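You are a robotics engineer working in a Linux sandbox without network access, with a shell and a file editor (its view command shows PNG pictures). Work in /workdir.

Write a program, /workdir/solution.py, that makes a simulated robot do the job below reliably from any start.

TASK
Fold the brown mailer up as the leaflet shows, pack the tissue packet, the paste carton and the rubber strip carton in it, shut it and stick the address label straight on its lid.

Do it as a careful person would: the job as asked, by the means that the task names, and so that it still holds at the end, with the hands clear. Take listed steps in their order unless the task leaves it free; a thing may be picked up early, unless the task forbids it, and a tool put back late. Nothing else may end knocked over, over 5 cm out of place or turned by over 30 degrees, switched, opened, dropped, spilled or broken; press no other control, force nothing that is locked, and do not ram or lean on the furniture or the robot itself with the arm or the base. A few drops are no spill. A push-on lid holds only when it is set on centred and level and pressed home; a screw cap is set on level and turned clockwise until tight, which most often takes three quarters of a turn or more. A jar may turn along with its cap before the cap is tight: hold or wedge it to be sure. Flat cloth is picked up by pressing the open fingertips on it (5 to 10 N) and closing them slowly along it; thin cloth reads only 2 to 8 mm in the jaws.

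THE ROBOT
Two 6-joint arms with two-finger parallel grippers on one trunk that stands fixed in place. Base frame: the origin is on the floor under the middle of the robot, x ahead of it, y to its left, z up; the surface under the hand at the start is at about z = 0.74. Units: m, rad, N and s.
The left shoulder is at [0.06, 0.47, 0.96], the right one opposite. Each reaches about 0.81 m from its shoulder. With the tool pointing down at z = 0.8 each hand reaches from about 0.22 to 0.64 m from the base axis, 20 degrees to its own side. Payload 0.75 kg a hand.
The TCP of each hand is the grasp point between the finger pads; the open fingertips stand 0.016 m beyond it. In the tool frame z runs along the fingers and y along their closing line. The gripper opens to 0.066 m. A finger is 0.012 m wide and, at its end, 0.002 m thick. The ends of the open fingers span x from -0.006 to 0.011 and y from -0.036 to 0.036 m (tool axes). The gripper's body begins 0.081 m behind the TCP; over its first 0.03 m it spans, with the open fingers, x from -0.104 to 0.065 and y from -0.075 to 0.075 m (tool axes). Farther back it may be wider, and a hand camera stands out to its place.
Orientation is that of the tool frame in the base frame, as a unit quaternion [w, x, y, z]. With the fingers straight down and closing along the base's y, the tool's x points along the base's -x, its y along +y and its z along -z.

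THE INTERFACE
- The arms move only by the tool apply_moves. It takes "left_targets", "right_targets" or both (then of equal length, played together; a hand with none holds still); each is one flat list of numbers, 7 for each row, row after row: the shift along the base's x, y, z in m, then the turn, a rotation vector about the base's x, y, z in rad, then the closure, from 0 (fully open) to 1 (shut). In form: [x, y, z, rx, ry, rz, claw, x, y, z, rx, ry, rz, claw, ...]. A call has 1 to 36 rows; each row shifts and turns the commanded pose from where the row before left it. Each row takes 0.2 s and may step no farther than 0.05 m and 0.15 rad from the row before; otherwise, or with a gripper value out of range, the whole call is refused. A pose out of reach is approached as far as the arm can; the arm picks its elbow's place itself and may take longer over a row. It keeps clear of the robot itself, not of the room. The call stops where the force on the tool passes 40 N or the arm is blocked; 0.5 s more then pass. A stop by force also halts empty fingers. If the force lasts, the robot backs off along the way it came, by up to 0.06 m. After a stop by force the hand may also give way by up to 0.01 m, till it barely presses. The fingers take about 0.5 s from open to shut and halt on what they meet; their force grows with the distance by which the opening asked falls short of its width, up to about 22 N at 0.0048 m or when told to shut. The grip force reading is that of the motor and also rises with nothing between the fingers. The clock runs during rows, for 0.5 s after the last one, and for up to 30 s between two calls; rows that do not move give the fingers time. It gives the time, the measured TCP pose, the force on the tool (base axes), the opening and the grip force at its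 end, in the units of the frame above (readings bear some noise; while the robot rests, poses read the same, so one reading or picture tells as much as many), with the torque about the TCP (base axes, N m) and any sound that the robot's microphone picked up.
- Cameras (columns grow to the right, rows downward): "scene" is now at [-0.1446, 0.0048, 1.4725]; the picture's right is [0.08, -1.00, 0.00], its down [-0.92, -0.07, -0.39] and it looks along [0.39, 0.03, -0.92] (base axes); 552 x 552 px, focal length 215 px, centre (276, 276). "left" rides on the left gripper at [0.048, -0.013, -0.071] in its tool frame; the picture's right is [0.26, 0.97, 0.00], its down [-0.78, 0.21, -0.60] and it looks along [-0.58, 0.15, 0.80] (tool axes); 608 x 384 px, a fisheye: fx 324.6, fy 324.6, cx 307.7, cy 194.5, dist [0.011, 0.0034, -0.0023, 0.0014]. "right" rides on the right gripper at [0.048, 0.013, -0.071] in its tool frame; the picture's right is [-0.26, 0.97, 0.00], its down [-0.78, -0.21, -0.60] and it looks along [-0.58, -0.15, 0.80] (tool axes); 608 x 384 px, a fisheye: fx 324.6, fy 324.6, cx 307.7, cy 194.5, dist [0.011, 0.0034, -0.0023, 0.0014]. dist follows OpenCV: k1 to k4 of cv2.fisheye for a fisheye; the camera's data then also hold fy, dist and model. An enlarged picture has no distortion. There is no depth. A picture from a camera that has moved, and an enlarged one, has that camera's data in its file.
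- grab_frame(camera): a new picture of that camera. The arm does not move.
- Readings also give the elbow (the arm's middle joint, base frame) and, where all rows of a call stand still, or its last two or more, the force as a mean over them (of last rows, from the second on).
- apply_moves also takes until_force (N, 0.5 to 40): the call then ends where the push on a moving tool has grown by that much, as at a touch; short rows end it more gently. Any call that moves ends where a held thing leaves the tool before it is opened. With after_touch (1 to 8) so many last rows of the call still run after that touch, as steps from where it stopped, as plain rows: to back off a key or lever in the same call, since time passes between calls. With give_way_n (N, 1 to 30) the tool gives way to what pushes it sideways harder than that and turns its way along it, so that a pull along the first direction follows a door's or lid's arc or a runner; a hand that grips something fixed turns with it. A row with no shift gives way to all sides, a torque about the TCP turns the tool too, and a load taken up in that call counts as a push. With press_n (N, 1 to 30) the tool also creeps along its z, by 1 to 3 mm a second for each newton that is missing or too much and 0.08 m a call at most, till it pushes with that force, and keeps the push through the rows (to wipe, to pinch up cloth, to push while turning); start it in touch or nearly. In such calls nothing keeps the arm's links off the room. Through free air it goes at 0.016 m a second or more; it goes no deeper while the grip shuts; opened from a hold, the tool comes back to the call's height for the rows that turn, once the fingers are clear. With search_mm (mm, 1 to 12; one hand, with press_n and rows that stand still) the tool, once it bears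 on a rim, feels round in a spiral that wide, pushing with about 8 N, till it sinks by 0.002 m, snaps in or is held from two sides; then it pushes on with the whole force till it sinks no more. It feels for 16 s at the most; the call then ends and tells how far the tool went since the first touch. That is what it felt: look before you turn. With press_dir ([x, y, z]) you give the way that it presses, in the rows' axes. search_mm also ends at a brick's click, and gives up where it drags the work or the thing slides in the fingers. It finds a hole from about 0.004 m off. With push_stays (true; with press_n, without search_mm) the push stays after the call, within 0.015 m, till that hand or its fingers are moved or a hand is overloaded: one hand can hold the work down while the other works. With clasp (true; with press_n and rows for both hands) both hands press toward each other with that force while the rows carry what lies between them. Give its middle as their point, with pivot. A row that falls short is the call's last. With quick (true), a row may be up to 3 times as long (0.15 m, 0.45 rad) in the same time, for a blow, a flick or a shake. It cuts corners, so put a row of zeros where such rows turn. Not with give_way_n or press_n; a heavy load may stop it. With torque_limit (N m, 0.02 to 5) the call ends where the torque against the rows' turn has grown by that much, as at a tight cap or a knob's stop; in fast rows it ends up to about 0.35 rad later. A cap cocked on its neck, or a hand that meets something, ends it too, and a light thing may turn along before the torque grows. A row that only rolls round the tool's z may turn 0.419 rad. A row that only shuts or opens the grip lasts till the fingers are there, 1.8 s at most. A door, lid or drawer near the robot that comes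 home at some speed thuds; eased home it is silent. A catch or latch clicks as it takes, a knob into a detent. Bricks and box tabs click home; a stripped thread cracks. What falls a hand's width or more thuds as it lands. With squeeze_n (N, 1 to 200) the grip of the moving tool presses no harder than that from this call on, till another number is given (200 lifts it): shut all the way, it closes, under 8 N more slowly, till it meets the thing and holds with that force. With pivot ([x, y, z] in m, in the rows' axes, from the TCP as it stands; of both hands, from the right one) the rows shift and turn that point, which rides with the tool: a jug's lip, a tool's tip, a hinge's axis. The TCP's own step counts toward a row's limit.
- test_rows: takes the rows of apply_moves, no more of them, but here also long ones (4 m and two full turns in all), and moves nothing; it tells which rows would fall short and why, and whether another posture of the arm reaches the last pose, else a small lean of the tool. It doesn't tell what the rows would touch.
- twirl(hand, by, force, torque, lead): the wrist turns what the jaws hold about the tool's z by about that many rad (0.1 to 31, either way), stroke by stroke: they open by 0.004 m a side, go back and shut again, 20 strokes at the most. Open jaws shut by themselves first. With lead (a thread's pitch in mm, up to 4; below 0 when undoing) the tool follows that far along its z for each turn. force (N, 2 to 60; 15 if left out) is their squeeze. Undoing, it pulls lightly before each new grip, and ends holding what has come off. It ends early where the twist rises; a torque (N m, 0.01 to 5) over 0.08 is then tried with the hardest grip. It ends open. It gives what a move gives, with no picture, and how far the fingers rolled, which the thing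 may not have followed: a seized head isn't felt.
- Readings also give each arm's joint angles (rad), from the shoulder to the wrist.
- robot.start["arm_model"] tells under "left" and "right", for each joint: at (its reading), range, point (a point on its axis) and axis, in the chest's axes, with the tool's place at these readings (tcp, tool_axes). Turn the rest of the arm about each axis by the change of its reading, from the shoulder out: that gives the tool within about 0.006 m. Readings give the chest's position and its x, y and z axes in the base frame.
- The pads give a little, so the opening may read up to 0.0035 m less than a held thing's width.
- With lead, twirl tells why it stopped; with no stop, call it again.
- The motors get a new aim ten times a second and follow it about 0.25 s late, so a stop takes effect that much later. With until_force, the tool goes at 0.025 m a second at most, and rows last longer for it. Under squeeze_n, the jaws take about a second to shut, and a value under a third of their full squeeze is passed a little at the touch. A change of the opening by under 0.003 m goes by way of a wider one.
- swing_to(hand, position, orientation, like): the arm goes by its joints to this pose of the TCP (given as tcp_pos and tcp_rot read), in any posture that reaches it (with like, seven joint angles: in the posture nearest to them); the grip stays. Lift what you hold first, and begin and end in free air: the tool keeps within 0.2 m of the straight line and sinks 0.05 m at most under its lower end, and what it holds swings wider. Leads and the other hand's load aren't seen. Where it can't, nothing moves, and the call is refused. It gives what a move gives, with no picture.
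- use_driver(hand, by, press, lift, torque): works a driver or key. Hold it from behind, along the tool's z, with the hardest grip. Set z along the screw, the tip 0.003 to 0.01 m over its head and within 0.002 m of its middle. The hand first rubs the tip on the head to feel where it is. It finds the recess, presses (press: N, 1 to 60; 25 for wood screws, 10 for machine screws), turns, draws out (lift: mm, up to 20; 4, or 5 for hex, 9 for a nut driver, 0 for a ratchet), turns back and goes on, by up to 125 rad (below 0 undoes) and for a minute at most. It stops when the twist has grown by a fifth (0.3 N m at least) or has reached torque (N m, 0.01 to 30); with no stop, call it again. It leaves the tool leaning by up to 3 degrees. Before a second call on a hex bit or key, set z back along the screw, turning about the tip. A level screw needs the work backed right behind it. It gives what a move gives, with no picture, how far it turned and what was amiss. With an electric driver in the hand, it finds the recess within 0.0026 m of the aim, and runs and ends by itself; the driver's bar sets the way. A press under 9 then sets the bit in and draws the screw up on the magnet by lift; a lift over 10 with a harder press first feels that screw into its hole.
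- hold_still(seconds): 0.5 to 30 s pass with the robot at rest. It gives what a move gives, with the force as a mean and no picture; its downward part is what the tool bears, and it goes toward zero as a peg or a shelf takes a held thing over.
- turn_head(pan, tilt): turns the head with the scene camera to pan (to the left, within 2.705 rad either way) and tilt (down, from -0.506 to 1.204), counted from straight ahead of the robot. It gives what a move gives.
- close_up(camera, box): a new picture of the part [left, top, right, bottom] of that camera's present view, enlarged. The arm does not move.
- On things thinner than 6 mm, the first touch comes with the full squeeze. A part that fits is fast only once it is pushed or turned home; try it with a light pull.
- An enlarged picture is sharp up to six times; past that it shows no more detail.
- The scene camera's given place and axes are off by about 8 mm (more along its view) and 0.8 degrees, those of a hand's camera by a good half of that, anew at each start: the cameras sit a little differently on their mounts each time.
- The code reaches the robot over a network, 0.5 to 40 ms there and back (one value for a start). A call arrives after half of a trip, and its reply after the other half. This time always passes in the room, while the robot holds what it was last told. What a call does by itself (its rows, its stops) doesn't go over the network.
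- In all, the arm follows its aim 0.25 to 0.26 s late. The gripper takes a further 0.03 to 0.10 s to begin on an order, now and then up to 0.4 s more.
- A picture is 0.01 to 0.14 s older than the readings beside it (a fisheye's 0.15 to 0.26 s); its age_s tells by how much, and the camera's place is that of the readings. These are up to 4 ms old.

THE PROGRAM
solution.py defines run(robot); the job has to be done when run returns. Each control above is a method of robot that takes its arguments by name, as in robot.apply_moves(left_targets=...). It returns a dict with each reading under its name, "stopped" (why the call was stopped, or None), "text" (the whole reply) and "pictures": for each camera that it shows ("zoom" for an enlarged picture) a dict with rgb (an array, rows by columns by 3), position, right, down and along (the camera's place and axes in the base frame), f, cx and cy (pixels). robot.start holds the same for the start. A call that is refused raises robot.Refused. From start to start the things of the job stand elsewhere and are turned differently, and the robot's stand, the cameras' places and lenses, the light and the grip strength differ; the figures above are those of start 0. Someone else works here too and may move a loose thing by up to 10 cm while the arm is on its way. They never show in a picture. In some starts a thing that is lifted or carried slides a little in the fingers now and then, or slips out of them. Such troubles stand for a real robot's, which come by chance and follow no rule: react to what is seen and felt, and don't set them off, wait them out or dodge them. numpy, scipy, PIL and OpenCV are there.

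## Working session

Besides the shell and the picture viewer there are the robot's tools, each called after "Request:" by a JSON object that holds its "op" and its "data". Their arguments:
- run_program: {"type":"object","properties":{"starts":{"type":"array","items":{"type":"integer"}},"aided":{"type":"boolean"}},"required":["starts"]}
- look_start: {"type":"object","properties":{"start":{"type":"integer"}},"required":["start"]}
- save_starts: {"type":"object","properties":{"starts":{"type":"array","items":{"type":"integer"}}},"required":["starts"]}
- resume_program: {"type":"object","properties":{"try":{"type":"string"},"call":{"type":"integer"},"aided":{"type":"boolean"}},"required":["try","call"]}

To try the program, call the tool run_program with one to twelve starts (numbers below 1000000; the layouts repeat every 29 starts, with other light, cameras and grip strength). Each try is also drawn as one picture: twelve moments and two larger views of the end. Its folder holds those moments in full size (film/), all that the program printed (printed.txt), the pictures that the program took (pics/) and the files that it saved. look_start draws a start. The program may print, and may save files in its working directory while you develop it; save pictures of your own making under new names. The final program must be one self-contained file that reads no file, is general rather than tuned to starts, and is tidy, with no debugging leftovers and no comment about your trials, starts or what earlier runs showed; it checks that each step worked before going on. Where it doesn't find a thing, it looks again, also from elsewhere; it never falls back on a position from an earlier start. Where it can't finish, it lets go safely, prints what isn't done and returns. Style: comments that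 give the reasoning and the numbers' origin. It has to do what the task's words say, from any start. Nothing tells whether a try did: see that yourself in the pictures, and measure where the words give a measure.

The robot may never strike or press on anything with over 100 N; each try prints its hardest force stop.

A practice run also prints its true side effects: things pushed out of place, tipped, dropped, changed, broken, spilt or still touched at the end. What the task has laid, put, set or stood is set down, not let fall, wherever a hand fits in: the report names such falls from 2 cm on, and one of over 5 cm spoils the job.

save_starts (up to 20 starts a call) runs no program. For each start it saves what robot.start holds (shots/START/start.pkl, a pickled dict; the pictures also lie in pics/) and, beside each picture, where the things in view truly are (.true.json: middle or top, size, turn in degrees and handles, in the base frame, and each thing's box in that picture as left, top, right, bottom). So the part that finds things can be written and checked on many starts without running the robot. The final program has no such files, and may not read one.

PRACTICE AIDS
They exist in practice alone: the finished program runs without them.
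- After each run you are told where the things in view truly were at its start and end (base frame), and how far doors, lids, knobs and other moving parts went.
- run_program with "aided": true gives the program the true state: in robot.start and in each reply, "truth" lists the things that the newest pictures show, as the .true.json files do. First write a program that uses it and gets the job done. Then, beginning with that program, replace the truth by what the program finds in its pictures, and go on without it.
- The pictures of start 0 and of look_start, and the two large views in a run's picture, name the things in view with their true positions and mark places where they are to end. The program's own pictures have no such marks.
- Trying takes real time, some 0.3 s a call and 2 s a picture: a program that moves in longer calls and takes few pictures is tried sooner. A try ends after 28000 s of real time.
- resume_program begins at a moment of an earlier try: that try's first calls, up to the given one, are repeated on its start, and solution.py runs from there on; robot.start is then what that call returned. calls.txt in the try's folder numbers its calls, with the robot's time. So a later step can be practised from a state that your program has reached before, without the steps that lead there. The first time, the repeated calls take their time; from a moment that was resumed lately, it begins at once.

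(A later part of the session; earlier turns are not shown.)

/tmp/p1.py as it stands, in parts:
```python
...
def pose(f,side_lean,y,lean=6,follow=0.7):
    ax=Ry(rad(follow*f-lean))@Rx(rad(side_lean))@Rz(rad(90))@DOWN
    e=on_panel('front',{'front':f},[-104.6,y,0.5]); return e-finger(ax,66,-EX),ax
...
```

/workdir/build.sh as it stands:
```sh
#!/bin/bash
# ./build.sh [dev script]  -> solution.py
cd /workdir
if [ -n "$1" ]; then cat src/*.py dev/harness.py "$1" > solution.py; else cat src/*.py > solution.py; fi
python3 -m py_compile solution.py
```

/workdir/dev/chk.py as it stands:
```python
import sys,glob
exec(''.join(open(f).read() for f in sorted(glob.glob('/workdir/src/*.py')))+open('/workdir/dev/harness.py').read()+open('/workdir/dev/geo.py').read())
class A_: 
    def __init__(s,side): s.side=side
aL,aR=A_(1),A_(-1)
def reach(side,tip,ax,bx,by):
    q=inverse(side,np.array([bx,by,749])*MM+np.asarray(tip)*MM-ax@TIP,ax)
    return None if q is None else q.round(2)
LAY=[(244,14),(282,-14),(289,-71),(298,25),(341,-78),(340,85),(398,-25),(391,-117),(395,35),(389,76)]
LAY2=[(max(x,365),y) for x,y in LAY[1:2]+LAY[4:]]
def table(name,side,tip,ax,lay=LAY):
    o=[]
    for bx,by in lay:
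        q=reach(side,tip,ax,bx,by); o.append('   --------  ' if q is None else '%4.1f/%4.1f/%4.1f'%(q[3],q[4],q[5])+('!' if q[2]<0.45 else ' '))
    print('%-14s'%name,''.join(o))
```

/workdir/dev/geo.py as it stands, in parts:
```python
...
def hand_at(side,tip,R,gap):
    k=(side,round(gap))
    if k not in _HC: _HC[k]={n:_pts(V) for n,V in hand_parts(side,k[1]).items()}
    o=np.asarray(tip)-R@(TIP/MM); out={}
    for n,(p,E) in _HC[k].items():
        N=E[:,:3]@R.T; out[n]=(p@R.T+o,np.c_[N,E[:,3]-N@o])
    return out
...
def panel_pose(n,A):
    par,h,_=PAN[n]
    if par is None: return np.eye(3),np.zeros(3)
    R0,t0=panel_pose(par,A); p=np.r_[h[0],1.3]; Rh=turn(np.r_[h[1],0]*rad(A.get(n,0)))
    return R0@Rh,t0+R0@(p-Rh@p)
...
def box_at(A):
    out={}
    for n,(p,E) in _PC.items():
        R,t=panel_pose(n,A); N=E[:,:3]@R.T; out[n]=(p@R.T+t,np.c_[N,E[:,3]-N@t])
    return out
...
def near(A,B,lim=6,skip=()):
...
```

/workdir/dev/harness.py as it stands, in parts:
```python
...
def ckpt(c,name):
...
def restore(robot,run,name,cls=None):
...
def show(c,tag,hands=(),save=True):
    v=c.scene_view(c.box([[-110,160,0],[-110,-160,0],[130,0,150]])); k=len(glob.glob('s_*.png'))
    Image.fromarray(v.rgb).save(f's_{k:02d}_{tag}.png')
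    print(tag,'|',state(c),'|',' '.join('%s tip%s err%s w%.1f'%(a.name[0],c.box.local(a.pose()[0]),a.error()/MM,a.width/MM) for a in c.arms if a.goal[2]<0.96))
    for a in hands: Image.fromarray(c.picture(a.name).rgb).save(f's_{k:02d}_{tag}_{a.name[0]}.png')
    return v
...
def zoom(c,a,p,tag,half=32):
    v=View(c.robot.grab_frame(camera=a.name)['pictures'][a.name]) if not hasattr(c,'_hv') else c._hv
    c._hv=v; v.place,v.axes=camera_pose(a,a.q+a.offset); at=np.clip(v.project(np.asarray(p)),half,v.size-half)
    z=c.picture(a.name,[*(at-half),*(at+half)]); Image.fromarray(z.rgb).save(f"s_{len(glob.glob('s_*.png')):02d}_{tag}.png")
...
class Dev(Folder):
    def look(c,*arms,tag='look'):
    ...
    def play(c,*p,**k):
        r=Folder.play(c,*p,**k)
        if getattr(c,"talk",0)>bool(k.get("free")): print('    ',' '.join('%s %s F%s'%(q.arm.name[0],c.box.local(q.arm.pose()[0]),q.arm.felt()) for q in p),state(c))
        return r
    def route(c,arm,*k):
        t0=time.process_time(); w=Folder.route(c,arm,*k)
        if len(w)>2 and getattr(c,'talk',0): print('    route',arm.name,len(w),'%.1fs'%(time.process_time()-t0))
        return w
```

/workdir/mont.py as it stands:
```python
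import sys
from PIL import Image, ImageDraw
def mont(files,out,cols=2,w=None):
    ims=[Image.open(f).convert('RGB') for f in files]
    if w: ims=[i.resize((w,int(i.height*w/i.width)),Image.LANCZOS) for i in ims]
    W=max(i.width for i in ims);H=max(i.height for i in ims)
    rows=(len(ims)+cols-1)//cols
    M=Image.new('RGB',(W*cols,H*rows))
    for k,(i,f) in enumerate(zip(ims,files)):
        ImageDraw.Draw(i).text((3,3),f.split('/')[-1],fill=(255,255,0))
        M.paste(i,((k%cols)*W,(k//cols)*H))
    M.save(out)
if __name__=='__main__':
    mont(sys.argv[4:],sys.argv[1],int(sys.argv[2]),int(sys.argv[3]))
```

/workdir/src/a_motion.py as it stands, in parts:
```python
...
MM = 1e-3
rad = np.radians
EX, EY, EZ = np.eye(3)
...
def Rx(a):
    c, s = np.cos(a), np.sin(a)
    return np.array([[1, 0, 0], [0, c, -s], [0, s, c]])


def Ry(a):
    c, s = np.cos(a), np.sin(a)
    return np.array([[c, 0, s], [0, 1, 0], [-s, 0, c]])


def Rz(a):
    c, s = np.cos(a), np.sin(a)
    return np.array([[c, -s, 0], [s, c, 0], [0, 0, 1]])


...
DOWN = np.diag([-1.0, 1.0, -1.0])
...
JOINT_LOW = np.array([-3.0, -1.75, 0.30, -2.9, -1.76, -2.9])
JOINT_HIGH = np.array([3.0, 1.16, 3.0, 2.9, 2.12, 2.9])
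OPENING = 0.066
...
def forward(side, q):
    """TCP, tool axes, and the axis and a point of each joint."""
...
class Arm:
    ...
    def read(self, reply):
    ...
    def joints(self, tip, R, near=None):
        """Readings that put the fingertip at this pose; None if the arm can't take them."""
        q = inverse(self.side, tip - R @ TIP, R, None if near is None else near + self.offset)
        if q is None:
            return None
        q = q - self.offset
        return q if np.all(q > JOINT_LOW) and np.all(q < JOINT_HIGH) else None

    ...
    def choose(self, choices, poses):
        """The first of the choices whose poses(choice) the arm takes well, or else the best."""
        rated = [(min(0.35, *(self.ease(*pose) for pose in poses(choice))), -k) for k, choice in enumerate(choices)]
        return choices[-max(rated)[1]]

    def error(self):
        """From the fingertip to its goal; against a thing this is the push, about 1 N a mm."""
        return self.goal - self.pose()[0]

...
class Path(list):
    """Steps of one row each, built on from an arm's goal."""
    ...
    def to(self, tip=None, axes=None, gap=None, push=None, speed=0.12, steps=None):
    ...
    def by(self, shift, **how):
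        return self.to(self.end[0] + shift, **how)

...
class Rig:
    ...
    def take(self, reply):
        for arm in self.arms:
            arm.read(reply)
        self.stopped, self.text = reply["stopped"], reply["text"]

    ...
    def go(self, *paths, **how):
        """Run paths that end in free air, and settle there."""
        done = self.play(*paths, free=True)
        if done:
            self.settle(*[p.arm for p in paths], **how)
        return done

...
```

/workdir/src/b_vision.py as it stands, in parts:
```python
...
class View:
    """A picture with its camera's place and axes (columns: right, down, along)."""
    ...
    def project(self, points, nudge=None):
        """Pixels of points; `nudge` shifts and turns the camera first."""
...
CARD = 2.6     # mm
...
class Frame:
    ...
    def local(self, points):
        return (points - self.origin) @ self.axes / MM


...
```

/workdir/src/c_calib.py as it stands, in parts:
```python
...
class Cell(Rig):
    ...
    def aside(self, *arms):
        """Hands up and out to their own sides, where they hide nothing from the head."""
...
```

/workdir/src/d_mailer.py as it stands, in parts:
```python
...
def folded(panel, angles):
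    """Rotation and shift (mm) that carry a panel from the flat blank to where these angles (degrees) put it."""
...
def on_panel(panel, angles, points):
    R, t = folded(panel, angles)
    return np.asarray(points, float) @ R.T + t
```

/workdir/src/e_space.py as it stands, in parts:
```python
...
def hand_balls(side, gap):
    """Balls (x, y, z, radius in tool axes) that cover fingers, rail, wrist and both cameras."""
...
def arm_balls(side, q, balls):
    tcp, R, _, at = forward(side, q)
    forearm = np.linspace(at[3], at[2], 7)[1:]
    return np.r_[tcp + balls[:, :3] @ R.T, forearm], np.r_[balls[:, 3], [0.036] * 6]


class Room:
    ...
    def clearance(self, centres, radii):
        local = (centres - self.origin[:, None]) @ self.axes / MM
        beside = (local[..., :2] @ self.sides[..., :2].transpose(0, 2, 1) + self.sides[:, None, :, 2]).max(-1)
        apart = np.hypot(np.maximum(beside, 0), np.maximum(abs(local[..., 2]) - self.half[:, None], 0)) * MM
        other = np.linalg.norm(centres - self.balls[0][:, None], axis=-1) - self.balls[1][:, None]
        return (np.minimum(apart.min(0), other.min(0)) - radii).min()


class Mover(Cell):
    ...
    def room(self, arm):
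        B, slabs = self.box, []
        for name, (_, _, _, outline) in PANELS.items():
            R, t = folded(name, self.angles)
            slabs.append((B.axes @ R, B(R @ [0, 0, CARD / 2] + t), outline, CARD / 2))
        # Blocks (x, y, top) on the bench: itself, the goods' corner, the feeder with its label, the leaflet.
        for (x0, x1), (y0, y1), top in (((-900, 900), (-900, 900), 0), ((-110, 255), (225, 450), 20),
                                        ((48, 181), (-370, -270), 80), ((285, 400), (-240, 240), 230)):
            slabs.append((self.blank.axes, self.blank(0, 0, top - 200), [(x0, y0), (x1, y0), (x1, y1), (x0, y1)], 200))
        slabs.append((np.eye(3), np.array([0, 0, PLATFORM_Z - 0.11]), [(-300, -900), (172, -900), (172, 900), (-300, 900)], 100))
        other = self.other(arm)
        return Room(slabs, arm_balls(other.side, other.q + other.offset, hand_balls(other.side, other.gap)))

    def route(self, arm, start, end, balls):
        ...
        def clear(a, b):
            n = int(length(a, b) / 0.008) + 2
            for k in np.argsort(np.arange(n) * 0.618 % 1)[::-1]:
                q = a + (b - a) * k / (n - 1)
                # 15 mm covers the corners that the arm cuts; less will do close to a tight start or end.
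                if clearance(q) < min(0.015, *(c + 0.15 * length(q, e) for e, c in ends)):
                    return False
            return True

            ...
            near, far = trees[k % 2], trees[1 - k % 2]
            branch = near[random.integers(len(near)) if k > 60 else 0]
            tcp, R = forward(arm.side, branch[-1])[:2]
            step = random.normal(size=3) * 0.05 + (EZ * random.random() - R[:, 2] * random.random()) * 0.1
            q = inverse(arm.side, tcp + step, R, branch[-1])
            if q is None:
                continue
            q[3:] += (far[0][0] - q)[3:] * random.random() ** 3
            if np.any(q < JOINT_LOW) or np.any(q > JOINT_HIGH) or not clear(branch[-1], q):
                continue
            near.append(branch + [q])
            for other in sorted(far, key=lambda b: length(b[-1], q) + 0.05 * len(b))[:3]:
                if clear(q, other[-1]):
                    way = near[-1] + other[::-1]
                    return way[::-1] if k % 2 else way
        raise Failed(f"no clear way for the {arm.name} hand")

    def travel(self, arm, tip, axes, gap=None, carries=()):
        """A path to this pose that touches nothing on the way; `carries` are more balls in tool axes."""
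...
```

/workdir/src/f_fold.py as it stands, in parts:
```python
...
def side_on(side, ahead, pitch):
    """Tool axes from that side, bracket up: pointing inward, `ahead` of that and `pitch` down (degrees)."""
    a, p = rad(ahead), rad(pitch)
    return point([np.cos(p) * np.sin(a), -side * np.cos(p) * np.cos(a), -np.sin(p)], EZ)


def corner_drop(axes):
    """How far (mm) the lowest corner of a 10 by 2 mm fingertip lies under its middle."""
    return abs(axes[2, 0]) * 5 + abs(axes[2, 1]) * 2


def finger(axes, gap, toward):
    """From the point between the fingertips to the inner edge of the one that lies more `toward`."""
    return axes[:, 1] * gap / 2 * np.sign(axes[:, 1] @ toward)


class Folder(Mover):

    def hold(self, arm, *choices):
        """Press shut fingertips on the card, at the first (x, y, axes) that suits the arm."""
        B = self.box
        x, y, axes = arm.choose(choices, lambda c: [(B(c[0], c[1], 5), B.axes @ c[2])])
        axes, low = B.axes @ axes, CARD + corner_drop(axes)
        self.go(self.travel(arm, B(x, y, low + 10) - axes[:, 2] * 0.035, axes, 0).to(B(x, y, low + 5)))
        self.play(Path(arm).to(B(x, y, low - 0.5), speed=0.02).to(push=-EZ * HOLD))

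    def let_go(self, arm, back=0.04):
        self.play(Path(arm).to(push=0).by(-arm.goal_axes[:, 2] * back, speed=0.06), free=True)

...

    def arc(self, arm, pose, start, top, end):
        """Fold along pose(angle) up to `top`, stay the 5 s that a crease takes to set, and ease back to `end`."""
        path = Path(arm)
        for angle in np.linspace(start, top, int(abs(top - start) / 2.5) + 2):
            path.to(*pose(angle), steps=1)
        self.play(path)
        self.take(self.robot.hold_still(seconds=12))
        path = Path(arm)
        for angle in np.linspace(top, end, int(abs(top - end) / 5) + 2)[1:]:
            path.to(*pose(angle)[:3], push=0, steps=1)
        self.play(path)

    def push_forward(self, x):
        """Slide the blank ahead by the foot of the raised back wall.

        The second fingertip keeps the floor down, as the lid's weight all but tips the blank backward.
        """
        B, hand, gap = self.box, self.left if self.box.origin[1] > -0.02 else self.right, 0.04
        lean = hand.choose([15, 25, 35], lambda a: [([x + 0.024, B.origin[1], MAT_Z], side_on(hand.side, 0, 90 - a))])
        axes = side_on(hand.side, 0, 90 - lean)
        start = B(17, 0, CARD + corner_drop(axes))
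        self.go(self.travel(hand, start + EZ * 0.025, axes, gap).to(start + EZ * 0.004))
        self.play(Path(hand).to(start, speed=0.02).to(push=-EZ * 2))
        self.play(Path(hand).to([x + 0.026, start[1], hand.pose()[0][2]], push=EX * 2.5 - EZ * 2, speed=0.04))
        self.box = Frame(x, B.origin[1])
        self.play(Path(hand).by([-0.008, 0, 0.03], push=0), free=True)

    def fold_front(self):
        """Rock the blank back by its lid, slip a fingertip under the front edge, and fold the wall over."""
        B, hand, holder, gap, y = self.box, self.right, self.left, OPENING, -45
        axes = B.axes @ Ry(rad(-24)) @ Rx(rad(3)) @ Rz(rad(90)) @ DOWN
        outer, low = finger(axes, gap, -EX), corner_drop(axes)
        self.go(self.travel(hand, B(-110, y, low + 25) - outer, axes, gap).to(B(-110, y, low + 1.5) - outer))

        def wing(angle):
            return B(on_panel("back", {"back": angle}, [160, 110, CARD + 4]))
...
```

```bash
cd /workdir; python3 - <<'E'
s=open('src/f_fold.py').read()
s=s.replace('''    def hold(self, arm, *choices):
        """Press shut fingertips on the card''','''    def hold(self, arm, *choices, gap=0):
        """Press the fingertips on the card''').replace("- axes[:, 2] * 0.035, axes, 0).to(","- axes[:, 2] * 0.035, axes, gap).to(")
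a=s.index('    def arc(self'); b=s.index('    def push_forward')
s=s[:a]+'''    def arc(self, arm, pose, start, top, end, stay=5):
        """Fold along pose(angle) up to `top`, stay while the crease sets, and ease back to `end`."""
        path = Path(arm)
        for angle in np.linspace(start, top, int(abs(top - start) / 2.5) + 2):
            path.to(*pose(angle), steps=1)
        self.play(path)
        self.take(self.robot.hold_still(seconds=stay))
        path = Path(arm)
        for angle in np.linspace(top, end, int(abs(top - end) / 6) + 2)[1:]:
            path.to(*pose(angle)[:3], push=0, steps=1)
        self.play(path)

'''+s[b:]
a=s.index('    def fold_front(self):')
s=s[:a]+'''    def under_front(self, angle, y, out):
        """The right hand's pose and push with one finger under the front wall, leaning `out` degrees aside."""
        B, gap = self.box, np.interp(angle, [90, 140], [OPENING, 0.025])
        axes = B.axes @ Ry(rad(-np.interp(angle, [60, 146], [24, 33]))) @ Rx(rad(out)) @ Rz(rad(90)) @ DOWN
        R, t = folded("front", {"front": angle})
        # At first the pad bears the wall's edge 10 mm from its tip; later the tip bears on the wall.
        tip = B(R @ [-93.6, y, -2] + t) if angle > 60 else B(R @ [-104.6, y, 0] + t + [5, 0, -9])
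        way = B.axes @ (R @ EZ + EX * np.interp(angle, [20, 70], [0.8, 0]))
        return tip - finger(axes, gap, -EX), axes, gap, way * np.clip((angle - self.angles["front"]) / 5, 0, 3.5 + angle / 100)

    def raise_front(self):
        """Rock the blank back by its lid, slip a fingertip under the front edge, and lift the wall."""
        B, hand, holder, y = self.box, self.right, self.left, -45
        self.angles["front"] = 0
        axes = self.under_front(0, y, 3)[1]
        outer, low = finger(axes, OPENING, -EX), corner_drop(axes)
        self.go(self.travel(hand, B(-110, y, low + 25) - outer, axes, OPENING).to(B(-110, y, low + 1.5) - outer))

        def wing(angle):
            return B(on_panel("back", {"back": self.angles["back"] + angle}, [160, 110, CARD + 4]))

        ahead = holder.choose([0, 15, 30], lambda a: [(wing(0), side_on(1, a, 45))])
        self.go(self.travel(holder, wing(12), B.axes @ side_on(1, ahead, 45), 0).to(wing(4)), within=0.002)
        self.play(Path(holder).to(wing(-11), speed=0.025))
        self.play(Path(hand).to(B(-97.5, y, low + 1.5) - outer, speed=0.03))
        self.play(Path(holder).to(wing(12), speed=0.03), free=True)
        self.hold(holder, (10, 55, side_on(1, -12, 40)))
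        self.arc(hand, lambda angle: self.under_front(angle, y, 3), 12, 82, 35, stay=2)
        self.angles["front"] = 40
        self.play(Path(hand).by(-axes[:, 2] * 0.04), free=True)
        self.let_go(holder)

    def overfold_walls(self):
        """Bend both long walls far enough past upright for them to stand by themselves."""
        B, hand, holder, rest = self.box, self.right, self.left, self.angles["back"]
        # The walls sweep the whole floor, so the holding hand stands on the side wall, open against turning.
        self.hold(holder, (0, 144, side_on(1, 0, 42)), gap=OPENING)

        def peg(angle, y=-30, off=6):
            R, t = folded("lid", {"back": angle, "lid": np.clip((angle - rest) / 3, 0, 16)})      # its crease gives too
            axes = B.axes @ side_on(-1, 0, np.interp(angle, [90, 147], [20, 30]))
            return B(R @ [190, y, -off] + t), axes, 0, B.axes @ R @ EZ * np.clip((angle - rest) / 15, 0, 2)

        self.go(self.travel(hand, *peg(rest - 10, -160, 15)[:3]).to(peg(rest - 10, off=15)[0]), within=0.004)
        self.arc(hand, peg, rest - 5, 146, 70, stay=15)
        self.angles["back"] = 90
        self.play(Path(hand).to(peg(70, -160)[0]), free=True)
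        out = hand.choose([3, 14, 25], lambda a: [self.under_front(f, 10, a)[:2] for f in (35, 90, 146)])
        rest = self.angles["front"]
        start, axes = self.under_front(rest - 5, 10, out)[:2]
        self.go(self.travel(hand, start - axes[:, 2] * 0.025 - EX * 0.004, axes, OPENING).to(start), within=0.002)
        self.arc(hand, lambda angle: self.under_front(angle, 10, out), rest - 5, 149, 80, stay=15)
        self.angles["front"] = 90
        self.play(Path(hand).by(-axes[:, 2] * 0.04), free=True)
        self.let_go(holder)
'''
open('src/f_fold.py','w').write(s)
E
cat > dev/e6.py <<'E'
def run(robot):
    c=restore(robot,'045','pushed',Dev); L,R=c.left,c.right
    c.talk=1
    c.raise_front(); c.look(tag='front'); ckpt(c,'front')
    c.overfold_walls(); c.look(tag='back'); show(c,'back'); ckpt(c,'walls')
E
./build.sh dev/e6.py
```

```text
(no output)
```

Request:
{"op": "resume_program", "data": {"try": "045_start13", "call": 84, "aided": true}}

```text
start 13: the program ran to its end; ended at 337 s after 50 calls; force stops 0; side effects: none; picture: runs/048_start13/film.png
truly, at the start (base frame, m): brown mailer middle [0.341, -0.026, 0.75], turned -90.0 degrees; tissue packet middle [0.413, 0.273, 0.757], turned 120.0 degrees; brown mailer inside top [0.345, -0.026, 0.752], turned -90.0 degrees; paste carton middle [0.302, 0.379, 0.758], turned -155.0 degrees; rubber strip carton middle [0.531, 0.151, 0.757], turned -98.0 degrees; address label middle [0.411, -0.346, 0.824], turned -90.0 degrees; brown mailer right outer wall middle [0.34, -0.148, 0.75], turned to 0.0 degrees (shut 90.0, open 0.0); brown mailer right back ear middle [0.415, -0.137, 0.75], turned to 0.0 degrees (shut 90.0, open 0.0); brown mailer right wall top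 middle [0.339, -0.181, 0.75], turned to -0.0 degrees (shut 90.0, open 0.0); brown mailer right front ear middle [0.265, -0.136, 0.75], turned to -0.0 degrees (shut 90.0, open 0.0); brown mailer back wall middle [0.417, -0.026, 0.75], turned to -0.0 degrees (shut 90.0, open 0.0); brown mailer front wall middle [0.264, -0.025, 0.75], turned to 0.0 degrees (shut 90.0, open 0.0); packing board middle [0.413, -0.026, 0.744], turned -90.0 degrees; brown mailer right inner wall middle [0.339, -0.212, 0.75], turned to -0.0 degrees (shut 90.0, open 0.0); brown mailer left inner wall middle [0.342, 0.16, 0.75], turned to -0.0 degrees (shut 90.0, open 0.0); brown mailer left wall top middle [0.342, 0.129, 0.75], turned to -0.0 degrees (shut 90.0, open 0.0)
truly, at the end (base frame, m): brown mailer middle [0.396, -0.025, 0.75], turned -83.0 degrees; tissue packet middle [0.413, 0.273, 0.757], turned 120.0 degrees; brown mailer inside top [0.399, -0.025, 0.752], turned -83.0 degrees; paste carton middle [0.302, 0.38, 0.758], turned -155.0 degrees; rubber strip carton middle [0.531, 0.151, 0.757], turned -98.0 degrees; address label middle [0.411, -0.346, 0.824], turned -90.0 degrees; label feeder middle [0.471, -0.347, 0.786], turned -90.0 degrees; bare wing panel middle [0.389, -0.645, 0.753], turned 90.0 degrees; brown mailer right inner wall middle [0.418, -0.21, 0.751], turned to 0.1 degrees (shut 90.0, open 0.0); brown mailer right front ear middle [0.359, -0.141, 0.778], turned to -0.8 degrees (shut 90.0, open 0.0); brown mailer right wall top middle [0.414, -0.179, 0.75], turned to 0.1 degrees (shut 90.0, open 0.0); brown mailer right lid wing middle [0.453, -0.121, 0.851], turned to 18.1 degrees (shut 90.0, open 0.0); brown mailer left inner wall middle [0.373, 0.16, 0.751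], turned to 0.0 degrees (shut 90.0, open 0.0); bare tail panel middle [0.39, -0.72, 0.753], turned -90.0 degrees; brown mailer right outer wall middle [0.41, -0.147, 0.75], turned to -0.0 degrees (shut 90.0, open 0.0); brown mailer left wall top middle [0.377, 0.128, 0.751], turned to 1.3 degrees (shut 90.0, open 0.0)
truly, parts that move: brown mailer right outer wall turns from 90 (shut) to 0 (open) degrees: 0 at the start, 0 to 0.1 on the way, -0 at the end; brown mailer right back ear turns from 90 (shut) to 0 (open) degrees: 0 at the start, -1.2 to 0.2 on the way, -1.2 at the end; brown mailer right wall top turns from 90 (shut) to 0 (open) degrees: -0 at the start, -0 to 0.1 on the way, 0.1 at the end; brown mailer right front ear turns from 90 (shut) to 0 (open) degrees: -0 at the start, -0.8 to -0 on the way, -0.8 at the end; brown mailer back wall turns from 90 (shut) to 0 (open) degrees: -0 at the start, -0 to 78.1 on the way, 78.1 at the end; brown mailer front wall turns from 90 (shut) to 0 (open) degrees: 0 at the start, 0 to 143.4 on the way, 85.4 at the end; brown mailer right inner wall turns from 90 (shut) to 0 (open) degrees: -0 at the start, -0 to 0.1 on the way, 0.1 at the end; brown mailer left inner wall turns from 90 (shut) to 0 (open) degrees: -0 at the start, -0 to -0 on the way, 0 at the end
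     l [141.4 110.2  63.4] F[-1.   0.8  1. ] B=38 box[39.6  4.9  7. ] yaw1 tilt7
     r [-68.3 -43.5  14.3] F[ 1.8  1.1 -1. ] B=38 box[39.6  4.9  7. ] yaw1 tilt7
     l [ 9.9 55.1  6.2] F[ -1.8   3.  -10.4] F=10 B=38 lo=1 box[40.6  3.9  1. ] yaw2 tilt0
     r [-25.4 -45.8  60.3] F[ 5.   2.3 -0.7] F=74 B=38 lo=1 box[43.6  3.9  1. ] yaw3 tilt0
     r [-59.5 -46.   33.9] F[0.4 1.2 0.3] F=40 B=38 lo=1 box[43.6  3.9  1. ] yaw3 tilt0
front box[43.6  3.9  1. ] yaw3 tilt0
CKPT front call 104 t=221.3
     l [ -0.7 144.7   6.2] F[  0.7  -1.2 -12. ] F=40 B=38 lt=1 box[43.6  3.9  1. ] yaw3 tilt0
    route right 5 0.7s
     r [-107.2  -16.9   54.6] F[  4.4 -25.8  14.1] F=39 Lid=35 Tk=2 lbe=-7 lt=2 rw=18 box[46.5  7.   1. ] yaw6 tilt0
     r [ 70.3  -6.8 140.2] F[  0.8 -16.1   3.2] F=39 B=65 Lid=46 Tk=2 lbe=-1 lt=2 rw=18 box[46.6  6.   1. ] yaw6 tilt0
    route right 4 0.1s
     r [ 1.5  8.7 34.5] F[ 3.4  1.7 -4.9] F=141 B=78 Lid=22 lfe=-8 lbe=-1 lt=2 box[50.6  6.   1. ] yaw7 tilt0
     r [-30.3  11.5  62.5] F[ 2.   0.9 -0.9] F=85 B=78 Lid=22 lfe=-1 lbe=-1 lt=2 box[51.5  7.1  1. ] yaw7 tilt0
    route right 3 0.0s
back rfe=-1 lt=1 rw=18 box[51.5  7.1  1. ] yaw7 tilt0
back | rfe=-1 lt=1 rw=18 box[51.5  7.1  1. ] yaw7 tilt0 | 
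CKPT walls call 134 t=336.8
```

```bash
cd /workdir; sed -n '104,122p' runs/048*/calls.txt | cut -c1-200; ls runs/048*/film
```

```text
104 221.3 s hold_still
105 226.0 s apply_moves
106 227.4 s apply_moves
107 228.7 s apply_moves
108 231.1 s apply_moves
109 239.5 s apply_moves
110 240.9 s apply_moves
111 242.2 s apply_moves
112 243.6 s apply_moves
113 244.9 s apply_moves
114 246.2 s apply_moves
115 254.0 s apply_moves
116 257.6 s apply_moves
117 273.1 s hold_still
118 276.8 s apply_moves
119 279.2 s apply_moves
120 286.2 s apply_moves
121 287.6 s apply_moves
122 288.9 s apply_moves
00_167s.png
01_177s.png
02_187s.png
03_216s.png
04_220s.png
05_240s.png
06_254s.png
07_273s.png
08_288s.png
09_336s.png
10_336s.png
11_337s.png
```

```bash
cd /workdir; rm -f my/a.png; python3 mont.py my/a.png 2 640 runs/048*/film/0[5-8]*
```

```text
(no output)
```

View /workdir/my/a.png

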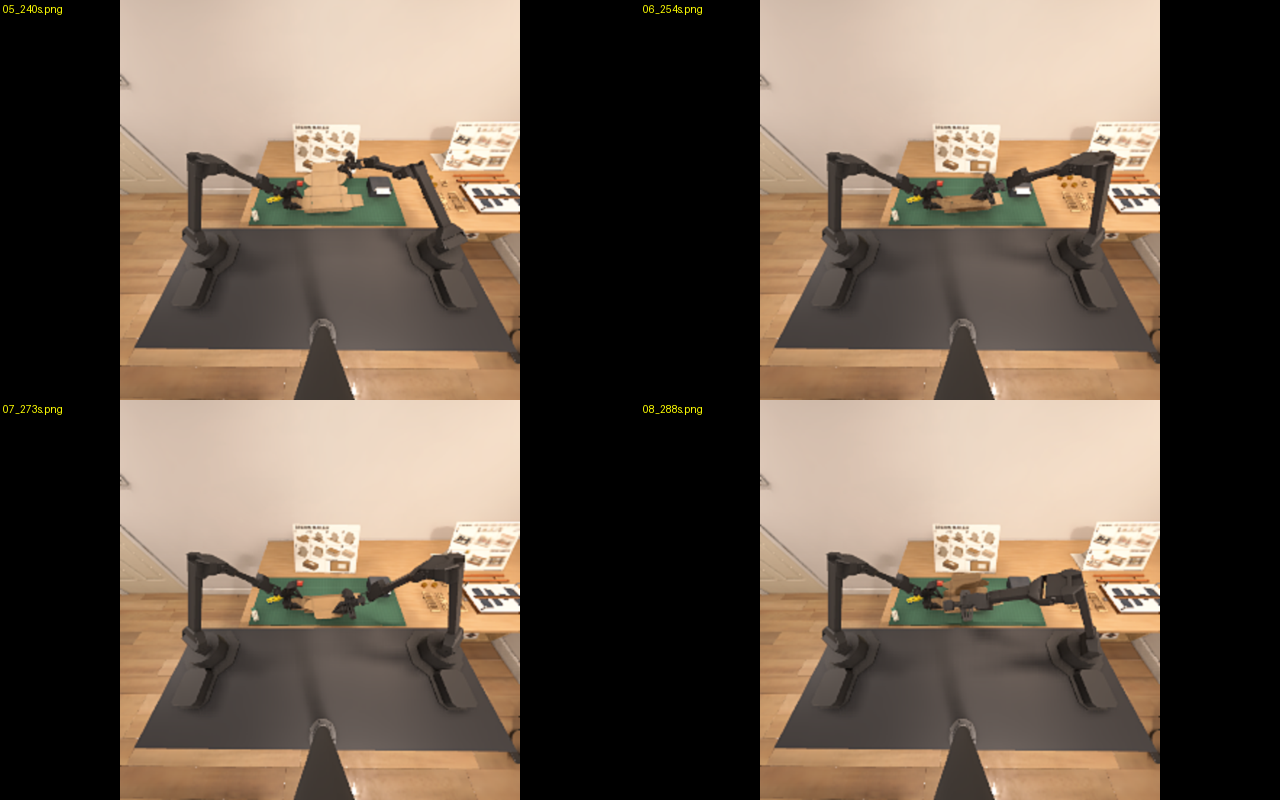

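```bash
cd /workdir; cat > dev/e6.py <<'E'
def run(robot):
    c=restore(robot,'048','front',Dev); L,R=c.left,c.right
    c.talk=1
    np.set_printoptions(precision=3)
    def arc(arm,*k,**kw):
        raise SystemExit
    c.arc=arc
    P=c.play
    def play(*p,**k):
        r=P(*p,**k); a=p[0].arm
        if a is R: print(len(p[0]),'q',a.q,'miss',a.goal_q-a.q,'lead',a.lead[:,0],'tq',a.torque)
        return r
    c.play=play
    c.hold=lambda *a,**k:None
    c.overfold_walls()
E
./build.sh dev/e6.py
```

```text
(no output)
```

Request:
{"op": "resume_program", "data": {"try": "048_start13", "call": 104, "aided": true}}

```text
start 13: the program ran to its end; ended at 228 s after 1 calls; force stops 1, the hardest at 40 N; side effects: parcel label feed is still touched; picture: runs/049_start13/film.png
truly, at the start (base frame, m): brown mailer middle [0.341, -0.026, 0.75], turned -90.0 degrees; tissue packet middle [0.413, 0.273, 0.757], turned 120.0 degrees; brown mailer inside top [0.345, -0.026, 0.752], turned -90.0 degrees; paste carton middle [0.302, 0.379, 0.758], turned -155.0 degrees; rubber strip carton middle [0.531, 0.151, 0.757], turned -98.0 degrees; address label middle [0.411, -0.346, 0.824], turned -90.0 degrees; brown mailer right outer wall middle [0.34, -0.148, 0.75], turned to 0.0 degrees (shut 90.0, open 0.0); brown mailer right back ear middle [0.415, -0.137, 0.75], turned to 0.0 degrees (shut 90.0, open 0.0); brown mailer right wall top middle [0.339, -0.181, 0.75], turned to -0.0 degrees (shut 90.0, open 0.0); brown mailer right front ear middle [0.265, -0.136, 0.75], turned to -0.0 degrees (shut 90.0, open 0.0); brown mailer back wall middle [0.417, -0.026, 0.75], turned to -0.0 degrees (shut 90.0, open 0.0); brown mailer front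 wall middle [0.264, -0.025, 0.75], turned to 0.0 degrees (shut 90.0, open 0.0); packing board middle [0.413, -0.026, 0.744], turned -90.0 degrees; brown mailer right inner wall middle [0.339, -0.212, 0.75], turned to -0.0 degrees (shut 90.0, open 0.0); brown mailer left inner wall middle [0.342, 0.16, 0.75], turned to -0.0 degrees (shut 90.0, open 0.0); brown mailer left wall top middle [0.342, 0.129, 0.75], turned to -0.0 degrees (shut 90.0, open 0.0)
truly, at the end (base frame, m): brown mailer middle [0.388, -0.028, 0.75], turned -87.0 degrees; tissue packet middle [0.413, 0.273, 0.757], turned 120.0 degrees; brown mailer inside top [0.392, -0.028, 0.752], turned -87.0 degrees; paste carton middle [0.302, 0.379, 0.758], turned -155.0 degrees; rubber strip carton middle [0.531, 0.151, 0.757], turned -98.0 degrees; address label middle [0.406, -0.347, 0.824], turned -88.0 degrees; brown mailer right lid wing middle [0.519, -0.123, 0.819], turned to 17.7 degrees (shut 90.0, open 0.0); brown mailer right back ear middle [0.463, -0.135, 0.767], turned to 0.2 degrees (shut 90.0, open 0.0); label feeder middle [0.467, -0.345, 0.788], turned -88.0 degrees; brown mailer right inner wall middle [0.399, -0.214, 0.751], turned to -0.0 degrees (shut 90.0, open 0.0); brown mailer right wall top middle [0.397, -0.183, 0.751], turned to -0.0 degrees (shut 90.0, open 0.0); brown mailer right outer wall middle [0.395, -0.151, 0.751], turned to 0.0 degrees (shut 90.0, open 0.0); brown mailer lid middle [0.517, -0.021, 0.814], turned to 0.2 degrees (shut 90.0, open 0.0); brown mailer tuck flap middle [0.573, -0.017, 0.858], turned to 0.1 degrees (shut 90.0, open 0.0); brown mailer back wall middle [0.458, -0.024, 0.768], turned to 37.7 degrees (shut 90.0, open 0.0); packing board middle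 [0.413, -0.026, 0.744], turned -90.0 degrees
truly, parts that move: brown mailer right outer wall turns from 90 (shut) to 0 (open) degrees: 0 at the start, 0 to 0 on the way, 0 at the end; brown mailer right back ear turns from 90 (shut) to 0 (open) degrees: 0 at the start, 0 to 0.2 on the way, 0.2 at the end; brown mailer right wall top turns from 90 (shut) to 0 (open) degrees: -0 at the start, -0 to -0 on the way, -0 at the end; brown mailer right front ear turns from 90 (shut) to 0 (open) degrees: -0 at the start, -0 to -0 on the way, 0 at the end; brown mailer back wall turns from 90 (shut) to 0 (open) degrees: -0 at the start, -0 to 37.8 on the way, 37.7 at the end; brown mailer front wall turns from 90 (shut) to 0 (open) degrees: 0 at the start, 0 to 75.2 on the way, 39.8 at the end; brown mailer right inner wall turns from 90 (shut) to 0 (open) degrees: -0 at the start, -0 to -0 on the way, -0 at the end; brown mailer left inner wall turns from 90 (shut) to 0 (open) degrees: -0 at the start, -0 to -0 on the way, -0 at the end
    route right 5 0.7s
   STOP call 105 stopped in row 25 (right hand): the force on the tool passed its limit at 40 N (the readings are from after th
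```

```bash
cd /workdir; cat > dev/off.py <<'E'
"""offline: load a checkpoint without a robot"""
exec(open('/workdir/dev/chk.py').read())
import builtins; builtins._G=globals()
def load(run,name):
    n,c=pickle.load(open(glob.glob(f'/workdir/runs/{run}*/ck_{name}.pkl')[0],'rb')); c.__class__=Dev; return c
E
cat > /tmp/p3.py <<'E'
exec(open('/workdir/dev/off.py').read())
np.set_printoptions(precision=2)
c=load('048','front'); B=c.box; rest=c.angles['back']; print(c.angles); a=c.right
R,t=folded('lid',{'back':rest-10}); tip=B(R@[190,-160,-15]+t); ax=B.axes@side_on(-1,0,20)
way=c.route(a,a.goal_q,a.joints(tip,ax),hand_balls(-1,0))
room=c.room(a)
for q in way: print(q,c.blank.local(forward(-1,q)[0]),room.clearance(*arm_balls(-1,q+a.offset,hand_balls(-1,0))))
p=c.travel(a,tip,ax,0); print(len(p))
for k in range(18,len(p)): 
    q=a.joints(*p[k][:2]); print(k,q,c.blank.local(p[k][0]),round(room.clearance(*arm_balls(-1,q+a.offset,hand_balls(-1,0))),3))
E
python3 /tmp/p3.py
```

```text
{'right wing': 18.0, 'back': 42, 'left inner': -0.0, 'right front ear': 0.0, 'right back ear': 0.2, 'right outer': 0.0, 'right top': -0.0, 'right inner': -0.0, 'left top': -0.0, 'front': 40}
[-0.06 -0.45  2.28  0.28  1.32 -0.04] [ -62.29 -399.68  236.98] 0.12381683380729805
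[ 0.17  1.03  1.15  1.35  1.28 -2.03] [ 236.09 -156.54   73.8 ] -0.02
    route right 5 0.7s
28
18 [ 0.19  0.66  1.4   0.93  1.31 -1.17] [ 163.88 -187.82  130.34] 0.027
19 [ 0.19  0.76  1.33  0.98  1.3  -1.29] [ 179.75 -180.7   105.39] 0.006
20 [ 0.18  0.86  1.26  1.03  1.29 -1.4 ] [ 193.55 -174.62   79.03] -0.004
21 [ 0.18  0.96  1.19  1.08  1.29 -1.51] [ 205.16 -169.57   51.46] -0.009
22 [ 0.18  0.96  1.19  1.08  1.29 -1.51] [ 205.16 -169.57   51.46] -0.009
23 [ 0.18  0.98  1.18  1.15  1.29 -1.64] [ 211.87 -163.07   54.08] -0.012
24 [ 0.17  1.    1.17  1.22  1.28 -1.77] [ 219.06 -157.34   56.91] -0.017
25 [ 0.17  1.01  1.16  1.28  1.28 -1.9 ] [ 226.71 -152.44   59.89] -0.02
26 [ 0.17  1.03  1.15  1.35  1.28 -2.03] [ 234.77 -148.4    62.99] -0.02
27 [ 0.17  1.03  1.15  1.35  1.28 -2.03] [ 234.77 -148.4    62.99] -0.02
```

```bash
cd /workdir; python3 - <<'E'
import json,glob
for s in (0,7,13,14,10):
    f=glob.glob(f'shots/{s}/pics/*scene.true.json')[0]; T=json.load(open(f)); T=T if isinstance(T,list) else T.get('things',T)
    print(s,[t['name'] for t in T if 'mailer' not in t['name']] if s==0 else '')
    for t in T:
        if 'leaf' in t['name'] or 'card' in t['name'] or t['name']=='brown mailer': print('  ',{k:v for k,v in t.items() if k!='box'})
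E
rm -f my/a.png; python3 - <<'E'
from PIL import Image
import glob
ims=[Image.open(glob.glob(f'/workdir/shots/{s}/pics/*scene.png')[0]).crop((130,60,430,300)).resize((600,480),Image.LANCZOS) for s in(7,14)]
m=Image.new('RGB',(1200,480)); [m.paste(i,(600*k,0)) for k,i in enumerate(ims)]; m.save('/workdir/my/a.png')
E
```

```text
0 ['tissue packet', 'paste carton', 'rubber strip carton', 'address label', 'packing board']
   {'name': 'brown mailer', 'centre': [0.244, 0.014, 0.75], 'size': [0.186, 0.095, 0.003], 'yaw': -90.0, 'tilt': 0, 'foot_top_z': [0.749, 0.752]}
7 
   {'name': 'brown mailer', 'centre': [0.282, -0.014, 0.75], 'size': [0.186, 0.095, 0.003], 'yaw': -90.0, 'tilt': 0, 'foot_top_z': [0.749, 0.752]}
13 
   {'name': 'brown mailer', 'centre': [0.341, -0.026, 0.75], 'size': [0.186, 0.095, 0.003], 'yaw': -90.0, 'tilt': 0, 'foot_top_z': [0.749, 0.752]}
14 
   {'name': 'brown mailer', 'centre': [0.391, -0.117, 0.75], 'size': [0.186, 0.095, 0.003], 'yaw': -90.0, 'tilt': 0, 'foot_top_z': [0.749, 0.752]}
10 
   {'name': 'brown mailer', 'centre': [0.34, 0.085, 0.75], 'size': [0.186, 0.095, 0.003], 'yaw': -90.0, 'tilt': 0, 'foot_top_z': [0.749, 0.752]}
```

View /workdir/my/a.png

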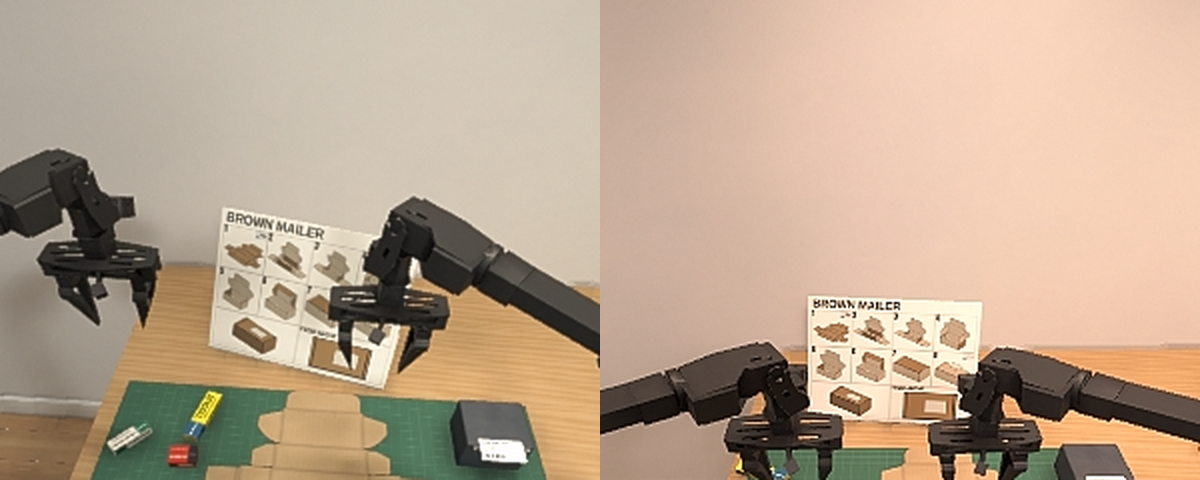

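```bash
cd /workdir; cat > /tmp/p4.py <<'E'
exec(open('/workdir/dev/chk.py').read())
import json
ims=[]
for s in (0,7,17,18,26,1,3,10,13,14,23,28):
    st=pickle.load(open(f'shots/{s}/start.pkl','rb')); v=View(st['pictures']['scene'])
    T=json.load(open(glob.glob(f'shots/{s}/pics/*scene.true.json')[0])); T=T if isinstance(T,list) else T['things']
    m=[t for t in T if t['name']=='brown mailer']
    if not m: continue
    c=m[0]['centre']; X,Y=np.meshgrid(np.arange(460,140,-2.),np.arange(320,-320,-2.),indexing='ij')
    P=np.stack([c[0]+X*MM,c[1]+Y*MM,0*X+0.74],-1); at=v.project(P).astype(np.float32)
    im=cv2.remap(v.rgb,at[...,0],at[...,1],cv2.INTER_CUBIC).copy()
    for x in(252,300,350): cv2.line(im,(0,(460-x)//2),(320,(460-x)//2),(255,0,0),1)
    for y in(-200,-100,0,100,200): cv2.line(im,((320-y)//2,60),((320-y)//2,110),(0,0,255),1)
    cv2.putText(im,str(s),(3,15),0,0.5,(0,0,0)); ims.append(im)
Image.fromarray(np.vstack([np.hstack(ims[k:k+4]) for k in(0,4,8)])).save('my/a.png')
E
rm -f my/a.png; python3 /tmp/p4.py
```

```text
(no output)
```

View /workdir/my/a.png

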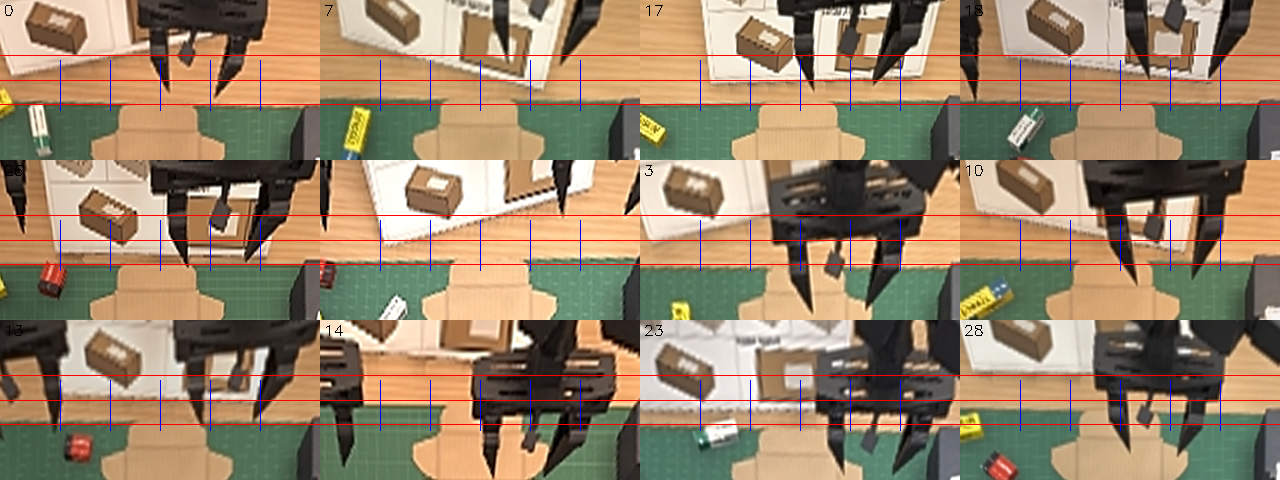

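```bash
cd /workdir; cat > /tmp/p2.py <<'E'
exec(open('/workdir/dev/chk.py').read())
LAY3=[(385,y) for y in(-117,-70,0,85)]+[(411,-25),(404,-117),(402,76)]
rest=38
def peg(b,back=0):
    I=lambda u,v:np.interp(b,[35,85],[u,v])
    A={'B':b,'Lid':np.clip((b-rest)/3,0,16),'rw':18,'F':40}
    R,t=panel_pose('Lid',A); ax=side_on(-1,I(22,0),np.interp(b,[90,147],[18,30]))@Rz(rad(I(-25,0)))
    return R@[I(175,190),I(-62,-35),-6]+t-ax[:,2]*back,ax,A
for b,back in((28,50),(28,0),(38,0),(50,0),(65,0),(85,0),(120,0),(147,0)):
    tip,ax,A=peg(b,back); A['B']=max(b,rest); W=hand_at(-1,tip,ax,0); P=np.concatenate([v[0] for v in W.values()])
    print(b,tip,'leaf',(P[:,0]-0.25*P[:,2]).max().round(),near(W,box_at(A),5),'|',near(W,room(385),15),near(W,room(385,(100,0)),15)); table('W',-1,tip,ax,LAY3)
E
python3 /tmp/p2.py
```

```text
28 [ 145.7 -106.1   70.2] leaf 155.0 f+/rw:-6 f-/rw:-4 |  
W               1.9/ 1.0/-3.0  2.0/ 1.0/-3.0  2.1/ 0.9/-3.0  2.2/ 0.7/-2.9  2.0/ 0.9/-2.9  1.8/ 1.0/-3.0  2.1/ 0.7/-2.9 
28 [163.5 -62.   54.7] leaf 177.0 f+/rw:-10 f-/rw:-7 f+/Lid:-4 f-/Lid:1 |  
W               1.9/ 1.0/-3.0  2.0/ 0.9/-3.0  2.1/ 0.8/-3.0  2.1/ 0.6/-2.8  2.0/ 0.8/-2.9  1.9/ 1.0/-3.0  2.0/ 0.6/-2.8 
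38 [153.2 -60.4  74.6] leaf 164.0 f+/rw:-8 f-/rw:-8 f+/Lid:-4 f-/Lid:-4 |  
W               1.9/ 1.0/-3.0  2.0/ 0.9/-2.9  2.1/ 0.8/-2.9  2.1/ 0.6/-2.8  2.0/ 0.8/-2.8  1.9/ 1.0/-2.9  2.0/ 0.6/-2.7 
50 [134.2 -53.9 101.3] leaf 151.0 f-/Lid:-6 f-/rw:-6 f+/rw:-4 f+/Lid:-3 f-/Tk:0 |  
W               1.8/ 1.0/-2.8  1.9/ 0.9/-2.8  1.9/ 0.8/-2.7  1.9/ 0.7/-2.6  1.8/ 0.9/-2.6  1.8/ 1.0/-2.7  1.9/ 0.7/-2.5 
65 [100.7 -45.8 127.3] leaf 124.0 f+/rw:-5 f-/Tk:-5 f+/Lid:-3 f-/Lid:-1 f+/Tk:0 f-/rw:2 |  
W               1.7/ 1.1/-2.6  1.8/ 1.0/-2.6  1.8/ 0.9/-2.5  1.8/ 0.7/-2.4  1.7/ 0.9/-2.4  1.6/ 1.1/-2.5  1.8/ 0.8/-2.3 
85 [ 44.1 -35.  143.5] leaf 80.0 f+/Tk:-9 f+/Lid:-7 f+/rw:-2 |  
W               1.6/ 1.1/-2.4  1.7/ 1.1/-2.4  1.7/ 1.0/-2.3  1.7/ 0.8/-2.2  1.7/ 1.0/-2.3  1.6/ 1.1/-2.4  1.7/ 0.8/-2.1 
120 [-37.2 -35.  115.5] leaf 3.0 f+/Tk:-3 f+/Lid:-1 f-/Lid:3 f+/rw:5 |  
W               1.7/ 1.0/-2.6  1.8/ 0.9/-2.5  1.9/ 0.8/-2.5  1.9/ 0.7/-2.3  1.8/ 0.9/-2.4  1.7/ 1.0/-2.5  1.8/ 0.7/-2.3 
147 [-79.8 -35.   64.6] leaf -29.0 f+/Lid:1 f-/Lid:2 f+/Tk:3 |  
W               1.9/ 0.9/-2.8  1.9/ 0.8/-2.7  2.0/ 0.7/-2.6  2.0/ 0.6/-2.5  1.9/ 0.8/-2.6  1.8/ 0.9/-2.7  1.9/ 0.6/-2.4 
```

```bash
cd /workdir; python3 - <<'E'
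s=open('src/f_fold.py').read()
a=s.index('        def peg(angle'); b=s.index('        out = hand.choose([3, 14')
s=s[:a]+'''        def peg(angle, back=0.0):
            # While the lid leans back, the hand keeps short and turned away from the leaflet.
            ahead, x, y, pitch = (np.interp(angle, [35, 85, 146], v) for v in (
                (20, 0, 0), (178, 190, 190), (-60, -35, -35), (12, 20, 30)))
            R, t = folded("lid", {"back": angle, "lid": np.clip((angle - rest) / 3, 0, 16)})      # its crease gives too
            axes = B.axes @ side_on(-1, ahead, pitch)
            return B(R @ [x, y, -8] + t) - axes[:, 2] * back, axes, 0, B.axes @ R @ EZ * np.clip((angle - rest) / 15, 0, 2)

        self.go(self.travel(hand, *peg(rest - 12, 0.09)[:3]).to(peg(rest - 12)[0]), within=0.004)
        self.arc(hand, peg, rest - 10, 146, 70, stay=10)
        self.angles["back"] = 90
        self.play(Path(hand).to(peg(70, 0.12)[0]), free=True)
'''+s[b:]
s=s.replace("149, 80, stay=15","151, 80, stay=10")
open('src/f_fold.py','w').write(s)
s=open('src/e_space.py').read()
s=s.replace('''the feeder with its label, the leaflet.''','''the feeder with its label.''').replace('''((48, 181), (-370, -270), 80), ((285, 400), (-240, 240), 230)):''','''((48, 181), (-370, -270), 80)):''')
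s=s.replace('''        slabs.append((np.eye(3), np.array([0, 0, PLAT''','''        # The leaflet leans back from a foot that is at least 275 mm behind the blank's middle.
        slabs.append((self.blank.axes @ Ry(rad(-76)), self.blank(325, 0, 0), [(-20, -330), (300, -330), (300, 330), (-20, 330)], 48))
        slabs.append((np.eye(3), np.array([0, 0, PLAT''')
s=s.replace("if np.any(q < JOINT_LOW) or np.any(q > JOINT_HIGH) or not clear(branch[-1], q):","if np.any(q < JOINT_LOW) or np.any(q > JOINT_HIGH) or q[4] < 0.35 or not clear(branch[-1], q):")
s=s.replace("c + 0.15 * length(q, e)","c + 0.2 * length(q, e)")
open('src/e_space.py','w').write(s)
s=open('dev/harness.py').read()
s=s.replace("        t0=time.process_time(); w=Folder.route","        cl=c.room(arm).clearance(*arm_balls(arm.side,k[1]+arm.offset,k[2]))\n        if cl<-0.001: print('    END CLEARANCE',arm.name,round(cl,3))\n        t0=time.process_time(); w=Folder.route")
s=s.replace("if getattr(c,\"talk\",0)>bool(k.get(\"free\")): print","if getattr(c,\"talk\",0)>bool(k.get(\"free\")) or max(np.linalg.norm(q.arm.error()) for q in p)>0.012: print")
open('dev/harness.py','w').write(s)
E
cat > dev/e6.py <<'E'
def run(robot):
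    c=restore(robot,'048','front',Dev); L,R=c.left,c.right
    c.talk=1; c.angles['back']=38
    c.overfold_walls(); c.look(tag='back'); show(c,'back'); ckpt(c,'walls')
E
./build.sh dev/e6.py
```

```text
(no output)
```

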